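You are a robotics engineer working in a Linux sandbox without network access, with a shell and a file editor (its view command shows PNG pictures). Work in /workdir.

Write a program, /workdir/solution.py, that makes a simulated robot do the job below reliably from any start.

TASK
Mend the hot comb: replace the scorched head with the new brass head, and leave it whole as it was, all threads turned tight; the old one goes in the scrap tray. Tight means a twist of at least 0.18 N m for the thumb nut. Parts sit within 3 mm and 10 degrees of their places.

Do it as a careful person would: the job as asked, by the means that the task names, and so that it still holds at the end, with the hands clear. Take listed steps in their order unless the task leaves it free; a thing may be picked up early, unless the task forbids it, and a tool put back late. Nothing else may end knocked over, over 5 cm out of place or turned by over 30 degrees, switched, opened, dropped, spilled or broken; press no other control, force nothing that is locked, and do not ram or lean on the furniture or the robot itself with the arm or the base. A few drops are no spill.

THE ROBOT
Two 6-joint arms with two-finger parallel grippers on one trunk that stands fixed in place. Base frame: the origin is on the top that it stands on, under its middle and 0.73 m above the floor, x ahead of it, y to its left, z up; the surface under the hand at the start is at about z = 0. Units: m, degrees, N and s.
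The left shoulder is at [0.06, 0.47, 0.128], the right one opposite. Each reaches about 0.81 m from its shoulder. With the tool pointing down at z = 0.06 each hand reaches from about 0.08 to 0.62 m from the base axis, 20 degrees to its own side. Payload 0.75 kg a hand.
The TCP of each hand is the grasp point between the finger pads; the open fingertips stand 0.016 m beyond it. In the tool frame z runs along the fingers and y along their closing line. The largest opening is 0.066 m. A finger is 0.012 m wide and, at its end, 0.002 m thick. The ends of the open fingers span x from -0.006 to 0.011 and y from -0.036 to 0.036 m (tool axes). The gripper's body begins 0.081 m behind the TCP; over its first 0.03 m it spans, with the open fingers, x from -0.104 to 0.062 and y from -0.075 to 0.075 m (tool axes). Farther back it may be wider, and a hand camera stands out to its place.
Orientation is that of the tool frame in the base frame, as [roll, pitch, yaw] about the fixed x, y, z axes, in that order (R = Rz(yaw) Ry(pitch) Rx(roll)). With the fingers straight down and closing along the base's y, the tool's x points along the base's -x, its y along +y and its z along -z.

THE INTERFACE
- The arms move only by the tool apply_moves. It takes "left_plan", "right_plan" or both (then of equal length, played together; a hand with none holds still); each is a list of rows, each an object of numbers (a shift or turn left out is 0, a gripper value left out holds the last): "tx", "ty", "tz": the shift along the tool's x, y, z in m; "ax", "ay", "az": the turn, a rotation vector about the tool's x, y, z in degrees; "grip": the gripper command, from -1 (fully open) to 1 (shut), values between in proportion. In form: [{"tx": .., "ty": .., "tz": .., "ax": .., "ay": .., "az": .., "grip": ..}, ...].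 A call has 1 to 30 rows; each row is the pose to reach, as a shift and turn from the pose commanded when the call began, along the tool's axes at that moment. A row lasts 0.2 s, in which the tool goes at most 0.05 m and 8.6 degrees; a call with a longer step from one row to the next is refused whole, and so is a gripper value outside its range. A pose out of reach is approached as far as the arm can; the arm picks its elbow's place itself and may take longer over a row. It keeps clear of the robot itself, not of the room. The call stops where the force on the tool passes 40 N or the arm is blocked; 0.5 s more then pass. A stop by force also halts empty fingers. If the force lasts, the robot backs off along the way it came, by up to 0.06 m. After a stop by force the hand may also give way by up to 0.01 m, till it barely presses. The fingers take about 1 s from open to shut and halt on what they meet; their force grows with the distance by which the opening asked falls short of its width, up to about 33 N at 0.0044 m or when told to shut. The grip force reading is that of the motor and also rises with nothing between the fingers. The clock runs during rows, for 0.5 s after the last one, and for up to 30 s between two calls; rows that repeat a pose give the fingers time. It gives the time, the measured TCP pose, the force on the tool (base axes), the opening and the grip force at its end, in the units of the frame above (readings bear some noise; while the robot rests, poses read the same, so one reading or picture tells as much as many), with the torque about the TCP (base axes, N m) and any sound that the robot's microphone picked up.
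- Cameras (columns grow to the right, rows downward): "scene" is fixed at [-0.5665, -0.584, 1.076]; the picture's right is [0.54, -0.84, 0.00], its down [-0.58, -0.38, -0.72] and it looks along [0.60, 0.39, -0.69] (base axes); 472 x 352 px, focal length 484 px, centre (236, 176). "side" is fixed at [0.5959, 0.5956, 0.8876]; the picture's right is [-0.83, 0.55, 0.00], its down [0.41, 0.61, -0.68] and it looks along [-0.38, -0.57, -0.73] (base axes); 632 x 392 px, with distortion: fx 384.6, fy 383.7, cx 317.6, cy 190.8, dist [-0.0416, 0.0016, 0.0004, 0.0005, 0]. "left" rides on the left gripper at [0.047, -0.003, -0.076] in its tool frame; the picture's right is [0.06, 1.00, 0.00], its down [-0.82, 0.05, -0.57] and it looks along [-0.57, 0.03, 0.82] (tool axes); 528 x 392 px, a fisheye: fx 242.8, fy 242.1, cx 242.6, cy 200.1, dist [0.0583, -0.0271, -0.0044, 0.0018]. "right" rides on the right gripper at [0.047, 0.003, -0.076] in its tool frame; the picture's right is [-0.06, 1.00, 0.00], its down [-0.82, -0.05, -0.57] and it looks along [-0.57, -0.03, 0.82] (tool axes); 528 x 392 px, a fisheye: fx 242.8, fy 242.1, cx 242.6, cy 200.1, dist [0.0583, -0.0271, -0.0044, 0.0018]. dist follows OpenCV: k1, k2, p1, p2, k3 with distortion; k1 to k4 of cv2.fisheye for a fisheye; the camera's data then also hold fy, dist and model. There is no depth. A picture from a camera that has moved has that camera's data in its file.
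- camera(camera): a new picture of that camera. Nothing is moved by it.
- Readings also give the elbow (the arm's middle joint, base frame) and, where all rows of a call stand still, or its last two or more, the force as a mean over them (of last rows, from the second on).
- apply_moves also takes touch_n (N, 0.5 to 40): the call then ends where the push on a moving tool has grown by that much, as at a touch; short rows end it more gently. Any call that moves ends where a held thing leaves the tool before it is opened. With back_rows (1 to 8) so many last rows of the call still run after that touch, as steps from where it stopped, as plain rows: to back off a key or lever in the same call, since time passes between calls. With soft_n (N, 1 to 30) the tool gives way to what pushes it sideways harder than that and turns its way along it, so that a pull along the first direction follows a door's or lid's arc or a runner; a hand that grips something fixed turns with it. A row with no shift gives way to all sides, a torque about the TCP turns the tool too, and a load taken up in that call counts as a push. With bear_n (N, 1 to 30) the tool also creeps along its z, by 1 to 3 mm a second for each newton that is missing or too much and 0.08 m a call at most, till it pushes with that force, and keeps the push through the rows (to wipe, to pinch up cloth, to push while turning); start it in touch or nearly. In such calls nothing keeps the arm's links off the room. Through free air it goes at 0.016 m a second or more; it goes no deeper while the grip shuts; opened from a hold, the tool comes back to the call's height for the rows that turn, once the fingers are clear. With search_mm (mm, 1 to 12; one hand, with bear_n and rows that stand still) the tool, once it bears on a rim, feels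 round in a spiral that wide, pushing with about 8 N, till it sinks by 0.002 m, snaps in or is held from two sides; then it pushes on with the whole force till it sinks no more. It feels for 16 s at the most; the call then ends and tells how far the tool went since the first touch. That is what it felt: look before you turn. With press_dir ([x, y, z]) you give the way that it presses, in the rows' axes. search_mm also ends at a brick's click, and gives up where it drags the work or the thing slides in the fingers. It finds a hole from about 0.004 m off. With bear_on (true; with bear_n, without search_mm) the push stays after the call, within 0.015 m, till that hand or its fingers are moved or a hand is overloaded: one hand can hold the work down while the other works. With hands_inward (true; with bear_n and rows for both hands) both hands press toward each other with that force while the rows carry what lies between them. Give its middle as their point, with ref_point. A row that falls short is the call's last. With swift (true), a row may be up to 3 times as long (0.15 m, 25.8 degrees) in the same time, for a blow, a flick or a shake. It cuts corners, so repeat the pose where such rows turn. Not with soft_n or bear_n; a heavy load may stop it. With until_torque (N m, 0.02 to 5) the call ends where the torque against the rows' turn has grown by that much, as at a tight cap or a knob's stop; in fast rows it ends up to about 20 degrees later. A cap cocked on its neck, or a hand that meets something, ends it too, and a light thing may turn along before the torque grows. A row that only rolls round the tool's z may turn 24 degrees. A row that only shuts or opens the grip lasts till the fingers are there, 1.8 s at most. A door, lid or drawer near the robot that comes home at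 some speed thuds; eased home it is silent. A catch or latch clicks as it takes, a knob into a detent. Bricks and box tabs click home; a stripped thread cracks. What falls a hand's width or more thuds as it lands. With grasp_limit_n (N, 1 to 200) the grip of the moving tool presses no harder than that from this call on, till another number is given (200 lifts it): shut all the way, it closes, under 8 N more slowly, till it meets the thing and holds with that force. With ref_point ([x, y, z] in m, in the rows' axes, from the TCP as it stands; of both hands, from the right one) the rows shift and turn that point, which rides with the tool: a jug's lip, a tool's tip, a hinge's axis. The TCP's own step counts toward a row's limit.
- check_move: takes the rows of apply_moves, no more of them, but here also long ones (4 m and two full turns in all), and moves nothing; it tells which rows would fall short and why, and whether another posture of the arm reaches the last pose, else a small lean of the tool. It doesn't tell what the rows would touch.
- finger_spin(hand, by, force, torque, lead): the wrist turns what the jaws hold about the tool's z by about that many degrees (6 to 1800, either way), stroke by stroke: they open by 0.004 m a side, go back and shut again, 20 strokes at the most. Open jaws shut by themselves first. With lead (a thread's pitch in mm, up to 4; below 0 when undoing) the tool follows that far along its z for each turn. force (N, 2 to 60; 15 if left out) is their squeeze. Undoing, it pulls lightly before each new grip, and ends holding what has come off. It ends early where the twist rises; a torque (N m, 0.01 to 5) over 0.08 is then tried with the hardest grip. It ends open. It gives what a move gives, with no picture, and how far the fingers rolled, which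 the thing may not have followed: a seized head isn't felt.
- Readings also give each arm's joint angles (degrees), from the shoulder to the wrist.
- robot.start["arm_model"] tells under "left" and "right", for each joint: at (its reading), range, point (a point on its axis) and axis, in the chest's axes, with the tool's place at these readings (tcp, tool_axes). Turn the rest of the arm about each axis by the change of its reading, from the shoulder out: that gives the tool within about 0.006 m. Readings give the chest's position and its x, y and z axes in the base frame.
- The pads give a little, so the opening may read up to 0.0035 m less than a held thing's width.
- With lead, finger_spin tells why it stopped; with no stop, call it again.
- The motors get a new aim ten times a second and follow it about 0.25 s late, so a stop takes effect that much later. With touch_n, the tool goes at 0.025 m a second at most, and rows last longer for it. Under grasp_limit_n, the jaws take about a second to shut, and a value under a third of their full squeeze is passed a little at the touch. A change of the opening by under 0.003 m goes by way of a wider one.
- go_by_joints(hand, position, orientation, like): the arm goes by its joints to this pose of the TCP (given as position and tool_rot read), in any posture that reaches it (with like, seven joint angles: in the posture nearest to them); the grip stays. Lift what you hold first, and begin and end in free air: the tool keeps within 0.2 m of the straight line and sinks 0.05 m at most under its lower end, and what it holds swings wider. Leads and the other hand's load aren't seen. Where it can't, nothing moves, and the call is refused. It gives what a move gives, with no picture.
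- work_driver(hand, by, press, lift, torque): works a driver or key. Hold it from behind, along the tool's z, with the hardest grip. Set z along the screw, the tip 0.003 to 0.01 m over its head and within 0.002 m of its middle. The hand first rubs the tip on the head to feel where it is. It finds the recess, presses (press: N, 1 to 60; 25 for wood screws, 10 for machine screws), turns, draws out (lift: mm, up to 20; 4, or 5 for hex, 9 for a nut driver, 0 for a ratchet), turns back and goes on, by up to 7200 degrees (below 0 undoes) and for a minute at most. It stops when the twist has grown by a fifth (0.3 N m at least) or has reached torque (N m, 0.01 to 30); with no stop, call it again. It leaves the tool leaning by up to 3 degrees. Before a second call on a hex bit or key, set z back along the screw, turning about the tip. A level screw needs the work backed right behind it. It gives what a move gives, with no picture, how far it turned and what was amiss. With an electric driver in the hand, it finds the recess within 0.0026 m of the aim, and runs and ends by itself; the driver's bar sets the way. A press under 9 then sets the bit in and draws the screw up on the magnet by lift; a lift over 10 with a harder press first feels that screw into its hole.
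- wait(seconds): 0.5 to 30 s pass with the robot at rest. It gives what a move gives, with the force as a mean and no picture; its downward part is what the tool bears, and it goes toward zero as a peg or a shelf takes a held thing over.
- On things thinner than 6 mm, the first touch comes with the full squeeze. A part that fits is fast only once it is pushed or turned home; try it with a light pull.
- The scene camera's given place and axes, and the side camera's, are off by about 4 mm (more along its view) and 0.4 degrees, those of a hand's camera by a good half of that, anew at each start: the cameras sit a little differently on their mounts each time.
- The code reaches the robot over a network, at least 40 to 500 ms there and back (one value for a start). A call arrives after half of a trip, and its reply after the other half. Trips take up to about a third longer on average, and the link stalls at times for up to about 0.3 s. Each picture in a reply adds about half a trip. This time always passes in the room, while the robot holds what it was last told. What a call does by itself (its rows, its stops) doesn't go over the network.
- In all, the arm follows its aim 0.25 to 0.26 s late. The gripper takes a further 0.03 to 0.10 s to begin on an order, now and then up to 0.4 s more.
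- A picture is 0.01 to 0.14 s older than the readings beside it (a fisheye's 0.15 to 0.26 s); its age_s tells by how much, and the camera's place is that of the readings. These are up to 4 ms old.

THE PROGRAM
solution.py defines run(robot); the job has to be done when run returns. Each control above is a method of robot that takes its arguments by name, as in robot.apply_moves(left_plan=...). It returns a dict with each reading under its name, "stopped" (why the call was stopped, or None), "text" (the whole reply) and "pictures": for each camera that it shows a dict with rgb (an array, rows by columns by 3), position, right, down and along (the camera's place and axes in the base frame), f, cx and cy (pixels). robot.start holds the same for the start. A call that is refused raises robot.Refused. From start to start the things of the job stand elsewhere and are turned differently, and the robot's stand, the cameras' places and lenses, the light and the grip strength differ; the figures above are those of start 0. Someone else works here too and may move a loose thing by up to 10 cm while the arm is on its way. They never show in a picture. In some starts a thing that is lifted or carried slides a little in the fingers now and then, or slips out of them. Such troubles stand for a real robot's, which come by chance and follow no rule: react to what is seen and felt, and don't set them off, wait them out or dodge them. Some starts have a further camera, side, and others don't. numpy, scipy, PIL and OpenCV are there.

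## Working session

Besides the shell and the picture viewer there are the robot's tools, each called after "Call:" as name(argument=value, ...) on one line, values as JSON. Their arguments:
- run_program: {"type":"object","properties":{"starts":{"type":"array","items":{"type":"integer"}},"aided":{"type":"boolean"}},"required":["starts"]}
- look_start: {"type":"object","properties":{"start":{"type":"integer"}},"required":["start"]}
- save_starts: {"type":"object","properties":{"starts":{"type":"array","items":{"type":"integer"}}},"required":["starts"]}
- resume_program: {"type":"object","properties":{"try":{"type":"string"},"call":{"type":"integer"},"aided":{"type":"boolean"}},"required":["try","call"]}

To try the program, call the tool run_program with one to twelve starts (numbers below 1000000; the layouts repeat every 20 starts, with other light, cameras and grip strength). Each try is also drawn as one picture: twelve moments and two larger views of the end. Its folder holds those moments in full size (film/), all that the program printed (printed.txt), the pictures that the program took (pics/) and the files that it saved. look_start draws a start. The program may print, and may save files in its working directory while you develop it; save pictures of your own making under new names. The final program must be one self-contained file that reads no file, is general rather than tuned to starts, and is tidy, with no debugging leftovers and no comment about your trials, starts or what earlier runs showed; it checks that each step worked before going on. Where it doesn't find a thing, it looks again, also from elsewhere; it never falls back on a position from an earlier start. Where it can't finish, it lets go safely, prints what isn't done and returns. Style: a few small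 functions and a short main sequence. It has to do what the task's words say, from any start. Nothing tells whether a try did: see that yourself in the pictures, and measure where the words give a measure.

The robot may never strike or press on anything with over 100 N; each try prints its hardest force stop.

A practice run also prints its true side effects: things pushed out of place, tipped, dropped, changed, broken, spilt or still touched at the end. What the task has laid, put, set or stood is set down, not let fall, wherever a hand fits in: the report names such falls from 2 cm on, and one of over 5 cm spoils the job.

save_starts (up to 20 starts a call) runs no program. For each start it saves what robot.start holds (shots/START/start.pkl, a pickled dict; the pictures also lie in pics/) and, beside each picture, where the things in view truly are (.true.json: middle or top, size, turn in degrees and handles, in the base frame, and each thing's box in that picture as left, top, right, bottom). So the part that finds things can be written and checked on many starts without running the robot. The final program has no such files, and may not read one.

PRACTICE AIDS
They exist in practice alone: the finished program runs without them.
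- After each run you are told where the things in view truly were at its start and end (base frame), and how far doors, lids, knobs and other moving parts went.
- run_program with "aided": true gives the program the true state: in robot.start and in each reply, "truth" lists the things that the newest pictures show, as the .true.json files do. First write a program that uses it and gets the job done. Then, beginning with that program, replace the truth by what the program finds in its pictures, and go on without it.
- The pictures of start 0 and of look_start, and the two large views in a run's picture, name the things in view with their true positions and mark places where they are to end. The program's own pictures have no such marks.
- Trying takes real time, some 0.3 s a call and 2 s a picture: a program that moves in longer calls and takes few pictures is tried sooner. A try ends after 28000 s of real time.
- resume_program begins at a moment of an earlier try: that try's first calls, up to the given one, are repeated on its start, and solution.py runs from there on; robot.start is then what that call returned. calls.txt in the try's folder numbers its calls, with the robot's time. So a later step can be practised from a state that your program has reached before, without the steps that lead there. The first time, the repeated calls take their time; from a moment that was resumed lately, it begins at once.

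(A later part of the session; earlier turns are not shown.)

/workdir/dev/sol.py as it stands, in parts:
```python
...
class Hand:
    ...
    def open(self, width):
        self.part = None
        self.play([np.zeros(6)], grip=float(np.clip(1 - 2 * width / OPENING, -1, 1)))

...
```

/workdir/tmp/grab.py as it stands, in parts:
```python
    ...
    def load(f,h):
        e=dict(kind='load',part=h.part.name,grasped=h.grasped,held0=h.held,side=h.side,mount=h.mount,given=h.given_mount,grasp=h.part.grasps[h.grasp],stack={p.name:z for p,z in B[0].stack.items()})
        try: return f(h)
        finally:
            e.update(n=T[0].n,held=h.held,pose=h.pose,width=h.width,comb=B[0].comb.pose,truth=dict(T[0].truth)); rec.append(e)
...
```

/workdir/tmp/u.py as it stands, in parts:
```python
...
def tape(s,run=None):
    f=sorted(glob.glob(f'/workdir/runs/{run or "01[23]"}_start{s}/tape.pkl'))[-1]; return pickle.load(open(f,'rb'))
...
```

```bash
cd /workdir; python - <<'E'
import pickle,numpy as np,glob
np.set_printoptions(precision=1,suppress=True,linewidth=200)
J=[]
for run in sorted(glob.glob('runs/01[4-8]_*')):
    try: T=pickle.load(open(run+'/tape.pkl','rb'))
    except: continue
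    for i,(n,kw,r) in enumerate(T):
        if n=='apply_moves' and not isinstance(r,str):
            side='left' if 'left_plan' in kw else 'right'
            J.append((side,r[side+'_joint angles'],run,i))
            ex=[l for l in r['text'].split('\n') if not l.startswith(('left','right','chest','time','the right tool','the left tool')) and 'torque' not in l and 'sank' not in l]
            if ex: print(run[5:],i,ex)
print(T[0][2]['arm_model']['right']['range'],T[0][2]['arm_model']['left']['range'])
for s in ('left','right'):
    A=np.array([j[1] for j in J if j[0]==s]); print(s,A.min(0),A.max(0))
print(sorted([(j[1][3],j[2][5:],j[3]) for j in J],reverse=True)[:30])
E
```

```text
017_start50 245 ['heard: thud', 'stopped in row 9 (right hand): the held thing left the tool; the commanded pose is now the measured one']
017_start56 765 ['stops so far: 1', 'stopped in row 2 (left hand): the arm was blocked (hand on something outside); the commanded pose is now the measured one']
017_start56 766 ['stops so far: 1']
017_start56 767 ['stops so far: 1']
017_start56 768 ['stops so far: 1']
017_start56 770 ['stops so far: 1']
017_start56 771 ['stops so far: 1']
017_start56 773 ['stops so far: 1']
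017_start56 775 ['stops so far: 1']
017_start56 777 ['stops so far: 1']
017_start56 778 ['stops so far: 1']
017_start56 779 ['stops so far: 1']
017_start56 780 ['stops so far: 1']
017_start56 781 ['stops so far: 1']
017_start56 782 ['stops so far: 1']
017_start56 783 ['stops so far: 1']
017_start56 784 ['stops so far: 1']
017_start56 785 ['stops so far: 1']
017_start56 786 ['stops so far: 1']
017_start56 787 ['stops so far: 1']
017_start56 788 ['stops so far: 1']
017_start56 789 ['stops so far: 1']
017_start56 790 ['stops so far: 1']
017_start56 791 ['stops so far: 1']
017_start56 792 ['stops so far: 1']
017_start56 793 ['stops so far: 1']
017_start56 794 ['stops so far: 1']
017_start56 795 ['stops so far: 1']
017_start56 796 ['stops so far: 1']
017_start56 797 ['stops so far: 1']
017_start56 798 ['stops so far: 1']
017_start56 799 ['stops so far: 1']
017_start56 800 ['stops so far: 1']
017_start56 801 ['stops so far: 1']
017_start56 802 ['stops so far: 1']
017_start56 803 ['stops so far: 1']
017_start56 804 ['stops so far: 1']
017_start56 805 ['stops so far: 1']
017_start56 806 ['stops so far: 1']
017_start56 807 ['stops so far: 1']
017_start56 808 ['stops so far: 1']
017_start56 809 ['stops so far: 1']
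017_start56 810 ['stops so far: 1']
017_start56 811 ['stops so far: 1']
017_start56 812 ['stops so far: 1']
017_start56 813 ['stops so far: 1']
017_start56 814 ['stops so far: 1']
017_start56 815 ['stops so far: 1']
017_start56 816 ['stops so far: 1']
017_start56 817 ['stops so far: 1']
017_start56 818 ['stops so far: 1']
017_start56 819 ['stops so far: 1']
017_start56 820 ['stops so far: 1']
017_start56 821 ['stops so far: 1']
017_start56 822 ['stops so far: 1']
017_start56 823 ['stops so far: 1']
017_start56 824 ['stops so far: 1']
017_start56 825 ['stops so far: 1']
017_start56 826 ['stops so far: 1']
017_start56 827 ['stops so far: 1']
017_start56 828 ['stops so far: 1']
017_start56 829 ['stops so far: 1']
017_start56 830 ['stops so far: 1']
017_start56 831 ['stops so far: 1']
017_start56 832 ['stops so far: 1']
017_start56 833 ['stops so far: 1']
017_start56 834 ['stops so far: 1']
017_start56 835 ['stops so far: 1']
017_start56 836 ['stops so far: 1']
017_start56 837 ['stops so far: 1']
017_start56 838 ['stops so far: 1']
017_start56 839 ['stops so far: 1']
017_start56 840 ['stops so far: 1']
017_start56 841 ['stops so far: 1']
017_start56 842 ['stops so far: 1']
017_start56 843 ['stops so far: 1']
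017_start56 844 ['stops so far: 1']
017_start56 845 ['stops so far: 1']
017_start56 846 ['stops so far: 1']
017_start56 847 ['stops so far: 1']
017_start56 848 ['stops so far: 1']
017_start56 849 ['stops so far: 1']
017_start56 850 ['stops so far: 1']
017_start56 851 ['stops so far: 1']
017_start56 852 ['stops so far: 1']
017_start56 853 ['stops so far: 1']
017_start56 854 ['stops so far: 1']
017_start56 855 ['stops so far: 1']
017_start56 856 ['stops so far: 1']
017_start56 857 ['stops so far: 1']
017_start56 858 ['stops so far: 1']
017_start56 859 ['stops so far: 1']
017_start56 860 ['stops so far: 1']
017_start56 861 ['stops so far: 1']
017_start56 862 ['stops so far: 1']
017_start56 863 ['stops so far: 1']
017_start56 864 ['stops so far: 1']
017_start56 865 ['stops so far: 1']
017_start56 866 ['stops so far: 1']
017_start56 867 ['stops so far: 1']
017_start56 868 ['stops so far: 1']
017_start56 869 ['stops so far: 1']
017_start56 870 ['stops so far: 1']
017_start56 871 ['stops so far: 1']
017_start56 872 ['stops so far: 1']
017_start56 873 ['stops so far: 1']
017_start56 874 ['stops so far: 1']
017_start56 875 ['stops so far: 1']
017_start56 876 ['stops so far: 1']
017_start56 877 ['stops so far: 1']
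017_start56 878 ['stops so far: 1']
017_start56 879 ['stops so far: 1']
017_start56 880 ['stops so far: 1']
017_start56 881 ['stops so far: 1']
017_start56 882 ['stops so far: 1']
017_start56 883 ['stops so far: 1']
017_start56 884 ['stops so far: 1']
017_start56 885 ['stops so far: 1']
017_start56 886 ['stops so far: 1']
017_start56 887 ['stops so far: 1']
017_start56 888 ['stops so far: 1']
017_start56 889 ['stops so far: 1']
017_start56 890 ['stops so far: 1']
017_start56 891 ['stops so far: 1']
017_start56 892 ['stops so far: 1']
017_start56 893 ['stops so far: 1']
017_start56 894 ['stops so far: 1']
017_start56 895 ['stops so far: 1']
017_start56 896 ['stops so far: 1']
017_start56 897 ['stops so far: 1']
017_start56 898 ['stops so far: 1']
017_start56 899 ['stops so far: 1']
017_start56 900 ['stops so far: 1']
017_start56 901 ['stops so far: 1']
017_start56 902 ['stops so far: 1']
017_start56 903 ['stops so far: 1']
017_start56 904 ['stops so far: 2', 'stopped in row 2 (left hand): the arm was blocked (hand on something outside); the commanded pose is now the measured one']
017_start56 905 ['stops so far: 2']
017_start56 906 ['stops so far: 2']
017_start56 907 ['stops so far: 2']
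017_start56 909 ['stops so far: 2']
017_start56 910 ['stops so far: 2']
017_start56 912 ['stops so far: 2']
017_start56 914 ['stops so far: 2']
017_start56 916 ['stops so far: 2']
017_start56 917 ['stops so far: 2']
017_start56 918 ['stops so far: 2']
017_start56 919 ['stops so far: 2']
017_start56 920 ['stops so far: 2']
017_start56 921 ['stops so far: 2']
017_start56 922 ['stops so far: 2']
017_start56 923 ['stops so far: 2']
017_start56 924 ['stops so far: 2']
017_start56 925 ['stops so far: 2']
017_start56 926 ['stops so far: 2']
017_start56 927 ['stops so far: 2']
017_start56 928 ['stops so far: 2']
017_start56 929 ['stops so far: 2']
017_start56 930 ['stops so far: 2']
017_start56 931 ['stops so far: 2']
017_start56 932 ['stops so far: 2']
017_start56 933 ['stops so far: 2']
017_start56 934 ['stops so far: 2']
017_start56 935 ['stops so far: 2']
017_start56 936 ['stops so far: 2']
017_start56 937 ['stops so far: 2']
017_start56 938 ['stops so far: 2']
017_start56 939 ['stops so far: 2']
017_start56 940 ['stops so far: 2']
017_start56 941 ['stops so far: 2']
017_start56 942 ['stops so far: 2']
017_start56 943 ['stops so far: 2']
017_start56 944 ['stops so far: 2']
017_start56 945 ['stops so far: 2']
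017_start56 946 ['stops so far: 2']
017_start56 947 ['stops so far: 2']
017_start56 948 ['stops so far: 2']
017_start56 949 ['stops so far: 2']
017_start56 950 ['stops so far: 2']
017_start56 951 ['stops so far: 2']
017_start56 952 ['stops so far: 2']
017_start56 953 ['stops so far: 2']
017_start56 954 ['stops so far: 2']
017_start56 955 ['stops so far: 2']
017_start56 956 ['stops so far: 2']
017_start56 957 ['stops so far: 2']
017_start56 958 ['stops so far: 2']
017_start56 959 ['stops so far: 2']
017_start56 960 ['stops so far: 2']
017_start56 961 ['stops so far: 2']
017_start56 962 ['stops so far: 2']
017_start56 963 ['stops so far: 2']
017_start56 964 ['stops so far: 2']
017_start56 965 ['stops so far: 2']
017_start56 966 ['stops so far: 2']
017_start56 967 ['stops so far: 2']
017_start56 968 ['stops so far: 2']
017_start56 969 ['stops so far: 2']
017_start56 970 ['stops so far: 2']
017_start56 971 ['stops so far: 2']
017_start56 972 ['stops so far: 2']
017_start56 973 ['stops so far: 2']
017_start56 974 ['stops so far: 2']
017_start56 975 ['stops so far: 2']
017_start56 976 ['stops so far: 2']
017_start56 977 ['stops so far: 2']
017_start56 978 ['stops so far: 2']
017_start56 979 ['stops so far: 2']
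017_start56 980 ['stops so far: 2']
017_start56 981 ['stops so far: 2']
017_start56 982 ['stops so far: 2']
017_start56 983 ['stops so far: 2']
017_start56 984 ['stops so far: 2']
017_start56 985 ['stops so far: 2']
017_start56 986 ['stops so far: 2']
017_start56 987 ['stops so far: 2']
017_start56 988 ['stops so far: 2']
017_start56 989 ['stops so far: 2']
017_start56 990 ['stops so far: 2']
017_start56 991 ['stops so far: 2']
017_start56 992 ['stops so far: 2']
017_start56 993 ['stops so far: 2']
017_start56 994 ['stops so far: 2']
017_start56 995 ['stops so far: 2']
017_start56 996 ['stops so far: 2']
017_start56 997 ['stops so far: 2']
017_start56 998 ['stops so far: 2']
017_start56 999 ['stops so far: 2']
017_start56 1000 ['stops so far: 2']
017_start56 1001 ['stops so far: 2']
017_start56 1002 ['stops so far: 2']
017_start56 1003 ['stops so far: 2']
017_start56 1004 ['stops so far: 2']
017_start56 1005 ['stops so far: 2']
017_start56 1006 ['stops so far: 2']
017_start56 1007 ['stops so far: 2']
017_start56 1008 ['stops so far: 2']
017_start56 1009 ['stops so far: 2']
017_start56 1010 ['stops so far: 2']
017_start56 1011 ['stops so far: 2']
017_start56 1012 ['stops so far: 2']
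017_start56 1013 ['stops so far: 2']
017_start56 1014 ['stops so far: 2']
017_start56 1015 ['stops so far: 2']
017_start56 1016 ['stops so far: 2']
017_start56 1017 ['stops so far: 2']
017_start56 1018 ['stops so far: 2']
017_start56 1019 ['stops so far: 2']
017_start56 1020 ['stops so far: 2']
017_start56 1021 ['stops so far: 2']
017_start56 1022 ['stops so far: 2']
017_start56 1023 ['stops so far: 2']
017_start56 1024 ['stops so far: 2']
017_start56 1025 ['stops so far: 2']
017_start56 1026 ['stops so far: 2']
017_start56 1027 ['stops so far: 2']
017_start56 1028 ['stops so far: 2']
017_start56 1029 ['stops so far: 2']
017_start56 1030 ['stops so far: 2']
017_start56 1031 ['stops so far: 2']
017_start56 1032 ['stops so far: 2']
017_start56 1033 ['stops so far: 2']
017_start56 1034 ['stops so far: 2']
017_start56 1035 ['stops so far: 2']
017_start56 1036 ['stops so far: 2']
017_start56 1037 ['stops so far: 2']
017_start56 1038 ['stops so far: 2']
017_start56 1039 ['stops so far: 2']
017_start56 1040 ['stops so far: 3', 'stopped in row 2 (left hand): the arm was blocked (hand on something outside); the commanded pose is now the measured one']
017_start56 1041 ['stops so far: 3']
017_start56 1042 ['stops so far: 3']
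017_start56 1043 ['stops so far: 3']
017_start56 1045 ['stops so far: 3']
017_start56 1046 ['stops so far: 3']
017_start56 1048 ['stops so far: 3']
017_start56 1050 ['stops so far: 3']
017_start56 1052 ['stops so far: 3']
017_start56 1053 ['stops so far: 3']
017_start56 1054 ['stops so far: 3']
017_start56 1055 ['stops so far: 3']
017_start56 1056 ['stops so far: 3']
017_start56 1057 ['stops so far: 3']
017_start56 1058 ['stops so far: 3']
017_start56 1059 ['stops so far: 3']
017_start56 1060 ['stops so far: 3']
017_start56 1061 ['stops so far: 3']
017_start56 1062 ['stops so far: 3']
017_start56 1063 ['stops so far: 3']
017_start56 1064 ['stops so far: 3']
017_start56 1065 ['stops so far: 3']
017_start56 1066 ['stops so far: 3']
017_start56 1067 ['stops so far: 3']
017_start56 1068 ['stops so far: 3']
017_start56 1069 ['stops so far: 3']
017_start56 1070 ['stops so far: 3']
017_start56 1071 ['stops so far: 3']
017_start56 1072 ['stops so far: 3']
017_start56 1073 ['stops so far: 3']
017_start56 1074 ['stops so far: 3']
017_start56 1075 ['stops so far: 3']
017_start56 1076 ['stops so far: 3']
017_start56 1077 ['stops so far: 3']
017_start56 1078 ['stops so far: 3']
017_start56 1079 ['stops so far: 3']
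017_start56 1080 ['stops so far: 3']
017_start56 1081 ['stops so far: 3']
017_start56 1082 ['stops so far: 3']
017_start56 1083 ['stops so far: 3']
017_start56 1084 ['stops so far: 3']
017_start56 1085 ['stops so far: 3']
017_start56 1086 ['stops so far: 3']
017_start56 1087 ['stops so far: 3']
017_start56 1088 ['stops so far: 3']
017_start56 1089 ['stops so far: 3']
017_start56 1090 ['stops so far: 3']
017_start56 1091 ['stops so far: 3']
017_start56 1092 ['stops so far: 3']
017_start56 1093 ['stops so far: 3']
017_start56 1094 ['stops so far: 3']
017_start56 1095 ['stops so far: 3']
017_start56 1096 ['stops so far: 3']
017_start56 1097 ['stops so far: 3']
017_start56 1098 ['stops so far: 3']
017_start56 1099 ['stops so far: 3']
017_start56 1100 ['stops so far: 3']
017_start56 1101 ['stops so far: 3']
017_start56 1102 ['stops so far: 3']
017_start56 1103 ['stops so far: 3']
017_start56 1104 ['stops so far: 3']
017_start56 1105 ['stops so far: 3']
017_start56 1106 ['stops so far: 3']
017_start56 1107 ['stops so far: 3']
017_start56 1108 ['stops so far: 3']
017_start56 1109 ['stops so far: 3']
017_start56 1110 ['stops so far: 3']
017_start56 1111 ['stops so far: 3']
017_start56 1112 ['stops so far: 3']
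017_start56 1113 ['stops so far: 3']
017_start56 1114 ['stops so far: 3']
017_start56 1115 ['stops so far: 3']
017_start56 1116 ['stops so far: 3']
017_start56 1117 ['stops so far: 3']
017_start56 1118 ['stops so far: 3']
017_start56 1119 ['stops so far: 3']
017_start56 1120 ['stops so far: 3']
017_start56 1121 ['stops so far: 3']
017_start56 1122 ['stops so far: 3']
017_start56 1123 ['stops so far: 3']
017_start56 1124 ['stops so far: 3']
017_start56 1125 ['stops so far: 3']
017_start56 1126 ['stops so far: 3']
017_start56 1127 ['stops so far: 3']
017_start56 1128 ['stops so far: 3']
017_start56 1129 ['stops so far: 3']
017_start56 1130 ['stops so far: 3']
017_start56 1131 ['stops so far: 3']
017_start56 1132 ['stops so far: 3']
017_start56 1133 ['stops so far: 3']
017_start56 1134 ['stops so far: 3']
017_start56 1135 ['stops so far: 3']
017_start56 1136 ['stops so far: 3']
017_start56 1137 ['stops so far: 3']
017_start56 1138 ['stops so far: 3']
017_start56 1139 ['stops so far: 3']
017_start56 1140 ['stops so far: 3']
017_start56 1141 ['stops so far: 3']
017_start56 1142 ['stops so far: 3']
017_start56 1143 ['stops so far: 3']
017_start56 1144 ['stops so far: 3']
017_start56 1145 ['stops so far: 3']
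017_start56 1146 ['stops so far: 3']
017_start56 1147 ['stops so far: 3']
017_start56 1148 ['stops so far: 3']
017_start56 1149 ['stops so far: 3']
017_start56 1150 ['stops so far: 3']
017_start56 1151 ['stops so far: 3']
017_start56 1152 ['stops so far: 3']
017_start56 1153 ['stops so far: 3']
017_start56 1154 ['stops so far: 3']
017_start56 1155 ['stops so far: 3']
017_start56 1156 ['stops so far: 3']
017_start56 1157 ['stops so far: 3']
017_start56 1158 ['stops so far: 3']
017_start56 1159 ['stops so far: 3']
017_start56 1160 ['stops so far: 3']
017_start56 1161 ['stops so far: 3']
017_start56 1162 ['stops so far: 3']
017_start56 1163 ['stops so far: 3']
017_start56 1164 ['stops so far: 3']
017_start56 1165 ['stops so far: 3']
017_start56 1166 ['stops so far: 3']
017_start56 1167 ['stops so far: 3']
017_start56 1168 ['stops so far: 3']
017_start56 1169 ['stops so far: 3']
017_start56 1170 ['stops so far: 3']
017_start56 1171 ['stops so far: 3']
017_start56 1172 ['stops so far: 3']
017_start56 1173 ['stops so far: 3']
017_start56 1174 ['stops so far: 3']
017_start56 1175 ['stops so far: 3']
017_start56 1176 ['stops so far: 3']
017_start56 1177 ['stops so far: 3']
017_start56 1178 ['stops so far: 3']
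017_start56 1179 ['stops so far: 3']
017_start56 1180 ['stops so far: 3']
017_start56 1181 ['stops so far: 3']
017_start56 1182 ['stops so far: 3']
017_start56 1183 ['stops so far: 3']
017_start56 1184 ['stops so far: 3']
017_start56 1185 ['stops so far: 3']
017_start56 1186 ['stops so far: 3']
017_start56 1187 ['stops so far: 3']
017_start56 1188 ['stops so far: 3']
017_start56 1189 ['stops so far: 3']
017_start56 1190 ['stops so far: 3']
017_start56 1191 ['stops so far: 3']
017_start56 1192 ['stops so far: 3']
017_start56 1193 ['stops so far: 3']
017_start56 1194 ['stops so far: 3']
017_start56 1195 ['stops so far: 3']
017_start56 1196 ['stops so far: 3']
017_start56 1197 ['stops so far: 3']
017_start56 1198 ['stops so far: 3']
017_start56 1199 ['stops so far: 3']
017_start56 1200 ['stops so far: 3']
017_start56 1201 ['stops so far: 3']
017_start56 1202 ['stops so far: 3']
017_start56 1203 ['stops so far: 3']
017_start56 1204 ['stops so far: 3']
017_start56 1205 ['stops so far: 3']
017_start56 1206 ['stops so far: 3']
017_start56 1207 ['stops so far: 3']
017_start56 1208 ['stops so far: 3']
017_start56 1209 ['stops so far: 3']
017_start56 1210 ['stops so far: 3']
017_start56 1211 ['stops so far: 3']
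017_start56 1212 ['stops so far: 3']
017_start56 1213 ['stops so far: 3']
017_start56 1214 ['stops so far: 3']
017_start56 1215 ['stops so far: 3']
017_start56 1216 ['stops so far: 3']
017_start56 1217 ['stops so far: 3']
017_start56 1218 ['stops so far: 3']
017_start56 1219 ['stops so far: 3']
017_start56 1220 ['stops so far: 3']
017_start56 1221 ['stops so far: 3']
017_start56 1222 ['stops so far: 3']
017_start56 1223 ['stops so far: 3']
017_start56 1224 ['stops so far: 3']
017_start56 1225 ['stops so far: 3']
017_start56 1226 ['stops so far: 3']
017_start56 1227 ['stops so far: 3']
017_start56 1228 ['stops so far: 3']
017_start56 1229 ['stops so far: 3']
017_start56 1230 ['stops so far: 3']
017_start56 1231 ['stops so far: 3']
017_start56 1232 ['stops so far: 3']
017_start56 1233 ['stops so far: 3']
017_start56 1234 ['stops so far: 3']
017_start56 1235 ['stops so far: 3']
017_start56 1236 ['stops so far: 3']
017_start56 1237 ['stops so far: 3']
017_start56 1238 ['stops so far: 3']
017_start56 1239 ['stops so far: 3']
017_start56 1240 ['stops so far: 3']
017_start56 1241 ['stops so far: 3']
017_start56 1242 ['stops so far: 3']
017_start56 1243 ['stops so far: 3']
017_start56 1244 ['stops so far: 3']
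017_start56 1245 ['stops so far: 3']
017_start56 1246 ['stops so far: 3']
017_start56 1247 ['stops so far: 3']
017_start56 1248 ['stops so far: 3']
017_start56 1249 ['stops so far: 3']
017_start56 1250 ['stops so far: 3']
017_start56 1251 ['stops so far: 3']
017_start56 1252 ['stops so far: 3']
017_start56 1253 ['stops so far: 3']
017_start56 1254 ['stops so far: 3']
017_start56 1255 ['stops so far: 3']
017_start56 1256 ['stops so far: 3']
017_start56 1257 ['stops so far: 3']
017_start56 1258 ['stops so far: 3']
017_start56 1259 ['stops so far: 3']
017_start56 1260 ['stops so far: 3']
017_start56 1261 ['stops so far: 3']
017_start56 1262 ['stops so far: 3']
017_start56 1263 ['stops so far: 3']
017_start56 1264 ['stops so far: 3']
017_start56 1265 ['stops so far: 3']
017_start56 1266 ['stops so far: 3']
017_start56 1267 ['stops so far: 3']
017_start56 1268 ['stops so far: 3']
017_start56 1269 ['stops so far: 3']
017_start56 1270 ['stops so far: 3']
017_start56 1271 ['stops so far: 3']
017_start56 1272 ['stops so far: 3']
017_start56 1273 ['stops so far: 3']
017_start56 1274 ['stops so far: 3']
017_start56 1275 ['stops so far: 3']
017_start56 1276 ['stops so far: 3']
017_start56 1277 ['stops so far: 3']
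017_start56 1278 ['stops so far: 3']
017_start56 1279 ['stops so far: 3']
017_start56 1280 ['stops so far: 3']
017_start56 1281 ['stops so far: 3']
017_start56 1282 ['stops so far: 3']
017_start56 1283 ['stops so far: 3']
017_start56 1284 ['stops so far: 3']
017_start56 1285 ['stops so far: 3']
017_start56 1286 ['stops so far: 3']
017_start56 1287 ['stops so far: 3']
017_start56 1288 ['stops so far: 3']
017_start56 1289 ['stops so far: 3']
017_start56 1290 ['stops so far: 3']
017_start56 1291 ['stops so far: 3']
017_start56 1292 ['stops so far: 3']
017_start56 1293 ['stops so far: 3']
017_start56 1294 ['stops so far: 3']
017_start56 1295 ['stops so far: 3']
017_start56 1296 ['stops so far: 3']
017_start56 1297 ['stops so far: 3']
017_start56 1298 ['stops so far: 3']
017_start56 1299 ['stops so far: 3']
017_start56 1300 ['stops so far: 3']
017_start56 1301 ['stops so far: 3']
017_start56 1302 ['stops so far: 3']
017_start56 1303 ['stops so far: 3']
017_start56 1304 ['stops so far: 3']
017_start56 1305 ['stops so far: 3']
017_start56 1306 ['stops so far: 3']
017_start56 1307 ['stops so far: 3']
017_start56 1308 ['stops so far: 3']
017_start56 1309 ['stops so far: 3']
017_start56 1310 ['stops so far: 3']
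017_start56 1311 ['stops so far: 3']
017_start56 1312 ['stops so far: 3']
017_start56 1313 ['stops so far: 3']
017_start56 1314 ['stops so far: 3']
017_start56 1315 ['stops so far: 3']
017_start56 1316 ['stops so far: 3']
017_start56 1317 ['stops so far: 3']
017_start56 1318 ['stops so far: 3']
017_start56 1319 ['stops so far: 3']
017_start56 1320 ['stops so far: 3']
017_start56 1321 ['stops so far: 3']
017_start56 1322 ['stops so far: 3']
017_start56 1323 ['stops so far: 3']
017_start56 1324 ['stops so far: 3']
017_start56 1325 ['stops so far: 3']
017_start56 1326 ['stops so far: 3']
017_start56 1327 ['stops so far: 3']
017_start56 1328 ['stops so far: 3']
017_start56 1329 ['stops so far: 3']
017_start56 1330 ['stops so far: 3']
017_start56 1331 ['stops so far: 3']
017_start56 1332 ['stops so far: 3']
017_start56 1333 ['stops so far: 3']
017_start56 1334 ['stops so far: 3']
017_start56 1335 ['stops so far: 3']
017_start56 1336 ['stops so far: 3']
017_start56 1337 ['stops so far: 3']
017_start56 1338 ['stops so far: 3']
017_start56 1339 ['stops so far: 3']
017_start56 1340 ['stops so far: 3']
017_start56 1341 ['stops so far: 3']
017_start56 1342 ['stops so far: 3']
017_start56 1343 ['stops so far: 3']
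017_start56 1344 ['stops so far: 3']
017_start56 1345 ['stops so far: 3']
017_start56 1346 ['stops so far: 3']
017_start56 1347 ['stops so far: 3']
017_start56 1348 ['stops so far: 3']
017_start56 1349 ['stops so far: 3']
017_start56 1350 ['stops so far: 3']
017_start56 1351 ['stops so far: 3']
017_start56 1352 ['stops so far: 3']
017_start56 1353 ['stops so far: 3']
017_start56 1354 ['stops so far: 3']
017_start56 1355 ['stops so far: 3']
017_start56 1356 ['stops so far: 3']
017_start56 1357 ['stops so far: 3']
017_start56 1358 ['stops so far: 3']
017_start56 1359 ['stops so far: 3']
017_start56 1360 ['stops so far: 3']
017_start56 1361 ['stops so far: 3']
017_start56 1362 ['stops so far: 3']
017_start56 1363 ['stops so far: 3']
017_start56 1364 ['stops so far: 3']
017_start56 1365 ['stops so far: 3']
017_start56 1366 ['stops so far: 3']
017_start56 1367 ['stops so far: 3']
017_start56 1368 ['stops so far: 3']
017_start56 1369 ['stops so far: 3']
017_start56 1370 ['stops so far: 3']
017_start56 1371 ['stops so far: 3']
017_start56 1372 ['stops so far: 3']
017_start56 1373 ['stops so far: 3']
017_start56 1374 ['stops so far: 3']
017_start56 1375 ['stops so far: 3']
017_start56 1376 ['stops so far: 3']
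017_start56 1377 ['stops so far: 3']
017_start56 1378 ['stops so far: 3']
017_start56 1379 ['stops so far: 3']
017_start56 1380 ['stops so far: 3']
017_start56 1381 ['stops so far: 3']
017_start56 1382 ['stops so far: 3']
017_start56 1383 ['stops so far: 3']
017_start56 1384 ['stops so far: 3']
017_start56 1385 ['stops so far: 3']
017_start56 1386 ['stops so far: 3']
017_start56 1387 ['stops so far: 3']
017_start56 1388 ['stops so far: 3']
017_start56 1389 ['stops so far: 3']
017_start56 1390 ['stops so far: 3']
017_start56 1391 ['stops so far: 3']
017_start56 1392 ['stops so far: 3']
017_start56 1393 ['stops so far: 3']
017_start56 1394 ['stops so far: 3']
017_start56 1395 ['stops so far: 3']
017_start56 1396 ['stops so far: 3']
017_start56 1397 ['stops so far: 3']
017_start56 1398 ['stops so far: 3']
017_start56 1399 ['stops so far: 3']
017_start56 1400 ['stops so far: 3']
017_start56 1401 ['stops so far: 3']
017_start56 1402 ['stops so far: 3']
017_start56 1403 ['stops so far: 3']
017_start56 1404 ['stops so far: 3']
017_start56 1405 ['stops so far: 3']
017_start56 1406 ['stops so far: 3']
017_start56 1407 ['stops so far: 3']
017_start56 1408 ['stops so far: 3']
017_start56 1409 ['stops so far: 3']
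017_start56 1410 ['stops so far: 3']
017_start56 1411 ['stops so far: 3']
017_start56 1412 ['stops so far: 3']
017_start56 1413 ['stops so far: 3']
017_start56 1414 ['stops so far: 3']
017_start56 1415 ['stops so far: 3']
017_start56 1416 ['stops so far: 3']
017_start56 1417 ['stops so far: 3']
017_start56 1418 ['stops so far: 3']
017_start56 1419 ['stops so far: 3']
017_start56 1420 ['stops so far: 3']
017_start56 1421 ['stops so far: 3']
017_start56 1422 ['stops so far: 3']
017_start56 1423 ['stops so far: 3']
017_start56 1424 ['stops so far: 3']
017_start56 1425 ['stops so far: 3']
017_start56 1426 ['stops so far: 3']
017_start56 1427 ['stops so far: 3']
017_start56 1428 ['stops so far: 3']
017_start56 1429 ['stops so far: 3']
017_start56 1430 ['stops so far: 3']
017_start56 1431 ['stops so far: 3']
017_start56 1432 ['stops so far: 3']
017_start56 1433 ['stops so far: 3']
017_start56 1434 ['stops so far: 3']
017_start56 1435 ['stops so far: 3']
017_start56 1436 ['stops so far: 3']
017_start56 1437 ['stops so far: 3']
017_start56 1438 ['stops so far: 3']
017_start56 1439 ['stops so far: 3']
017_start56 1440 ['stops so far: 3']
017_start56 1441 ['stops so far: 3']
017_start56 1442 ['stops so far: 3']
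017_start56 1443 ['stops so far: 3']
017_start56 1444 ['stops so far: 3']
017_start56 1445 ['stops so far: 3']
017_start56 1446 ['stops so far: 3']
017_start56 1447 ['stops so far: 3']
017_start56 1448 ['stops so far: 3']
017_start56 1449 ['stops so far: 3']
017_start56 1450 ['stops so far: 3']
017_start56 1451 ['stops so far: 3']
017_start56 1452 ['stops so far: 3']
017_start56 1453 ['stops so far: 3']
017_start56 1454 ['stops so far: 3']
017_start56 1455 ['stops so far: 3']
017_start56 1456 ['stops so far: 3']
017_start56 1457 ['stops so far: 3']
017_start56 1458 ['stops so far: 3']
017_start56 1460 ['stops so far: 3']
017_start56 1461 ['stops so far: 3']
017_start56 1462 ['stops so far: 3']
017_start56 1463 ['stops so far: 3']
017_start56 1464 ['stops so far: 3']
017_start56 1465 ['stops so far: 3']
017_start56 1466 ['stops so far: 3']
017_start56 1467 ['stops so far: 3']
017_start56 1468 ['stops so far: 3']
017_start56 1469 ['stops so far: 3']
017_start56 1470 ['stops so far: 3']
017_start56 1471 ['stops so far: 3']
017_start56 1472 ['stops so far: 3']
017_start56 1473 ['stops so far: 3']
017_start56 1474 ['stops so far: 3']
017_start56 1475 ['stops so far: 3']
017_start56 1476 ['stops so far: 3']
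017_start56 1477 ['stops so far: 3']
017_start56 1478 ['stops so far: 3']
017_start56 1479 ['stops so far: 3']
017_start56 1480 ['stops so far: 3']
017_start56 1481 ['stops so far: 3']
017_start56 1482 ['stops so far: 3']
017_start56 1483 ['stops so far: 3']
017_start56 1484 ['stops so far: 3']
017_start56 1485 ['stops so far: 3']
017_start56 1486 ['stops so far: 3']
017_start56 1487 ['stops so far: 3']
017_start56 1488 ['stops so far: 3']
017_start56 1489 ['stops so far: 3']
017_start56 1490 ['stops so far: 3']
017_start56 1491 ['stops so far: 3']
017_start56 1492 ['stops so far: 3']
017_start56 1493 ['stops so far: 3']
017_start56 1495 ['stops so far: 3']
017_start56 1497 ['stops so far: 3']
017_start56 1498 ['stops so far: 3']
017_start56 1499 ['stops so far: 3']
017_start56 1501 ['stops so far: 3']
017_start56 1503 ['stops so far: 3']
017_start56 1504 ['stops so far: 3']
018_start69 189 ['stopped in row 2 (right hand): the held thing left the tool; the commanded pose is now the measured one']
[[-175.0, 175.0], [-104.0, 70.0], [0.0, 0.0], [2.0, 178.0], [-175.0, 175.0], [-105.0, 126.0], [-175.0, 175.0]] [[-175.0, 175.0], [-104.0, 70.0], [0.0, 0.0], [2.0, 178.0], [-175.0, 175.0], [-105.0, 126.0], [-175.0, 175.0]]
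left [  -1.5  -24.6    0.    44.2 -175.2 -104.7 -176.2] [133.2  29.4   0.  150.2  77.1 125.2 175.5]
right [ -19.1  -34.8    0.    15.4  -85.7   20.2 -160.6] [129.9  52.    0.  152.4  85.  125.7 162.8]
[(152.4, '018_start62', 265), (152.3, '018_start62', 264), (152.3, '018_start62', 263), (152.3, '018_start62', 262), (152.3, '018_start62', 261), (152.3, '018_start62', 260), (152.2, '018_start62', 259), (151.9, '018_start62', 258), (151.6, '018_start62', 266), (151.5, '018_start62', 257), (150.2, '018_start62', 267), (150.2, '017_start56', 437), (150.2, '017_start56', 436), (150.1, '018_start69', 187), (150.1, '017_start56', 435), (150.0, '018_start69', 188), (150.0, '018_start69', 185), (150.0, '017_start56', 434), (149.9, '018_start69', 209), (149.9, '018_start69', 207), (149.9, '018_start69', 205), (149.9, '018_start69', 203), (149.9, '018_start69', 201), (149.9, '018_start69', 199), (149.9, '018_start69', 197), (149.9, '018_start69', 195), (149.9, '018_start69', 193), (149.9, '018_start69', 191), (149.9, '018_start69', 190), (149.9, '018_start69', 189)]
```

```bash
cd /workdir; python - <<'E'
import pickle,numpy as np,glob
for run in sorted(glob.glob('runs/01[2-8]_*')):
    try: T=pickle.load(open(run+'/tape.pkl','rb'))
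    except: continue
    first={};msg={}
    for i,(n,kw,r) in enumerate(T):
        if isinstance(r,str): continue
        for t in r.get('truth') or []:
            c=np.array(t['centre']); nm=t['name']
            f=first.setdefault(nm,c)
            if nm in('thumb nut','heat guard','scorched head'): continue
            if np.linalg.norm(c-f)>0.004 and nm not in msg and not (nm=='brass head' and c[2]>f[2]+0.005): msg[nm]=(i,((c-f)*1000).round())
    if msg: print(run[5:],len(T),msg)
print(first.keys())
E
```

```text
Traceback (most recent call last):
  File "<stdin>", line 9, in <module>
KeyError: 'centre'
```

```bash
cd /workdir; cat > tmp/moved.py <<'E'
import pickle,numpy as np,glob,sys
for run in sorted(glob.glob('runs/%s_*'%sys.argv[1])):
    try: T=pickle.load(open(run+'/tape.pkl','rb'))
    except: continue
    first={};msg={}
    for i,(n,kw,r) in enumerate(T):
        if isinstance(r,str): continue
        for t in r.get('truth') or []:
            if 'centre' not in t: continue
            c=np.array(t['centre']); nm=t['name']
            f=first.setdefault(nm,c)
            if nm in('thumb nut','heat guard','scorched head'): continue
            if np.linalg.norm(c-f)>0.004 and nm not in msg: msg[nm]=(i,((c-f)*1000).round()) if not (nm=='brass head' and c[2]>f[2]+0.005) else None
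    msg={k:v for k,v in msg.items() if v}
    if msg: print(run[5:],len(T),msg)
print(list(first))
E
python tmp/moved.py '01[2-8]'
```

```text
017_start45 384 {'brass head': (175, array([ 4., -1.,  0.]))}
017_start46 392 {'brass head': (191, array([-3., -2.,  4.]))}
018_start69 221 {'brass head': (180, array([-16.,  26.,   0.]))}
['brass head', 'heat guard', 'thumb nut', 'scorched head', 'black hair swatch', 'peg block', 'scrap tray', 'leaflet']
```

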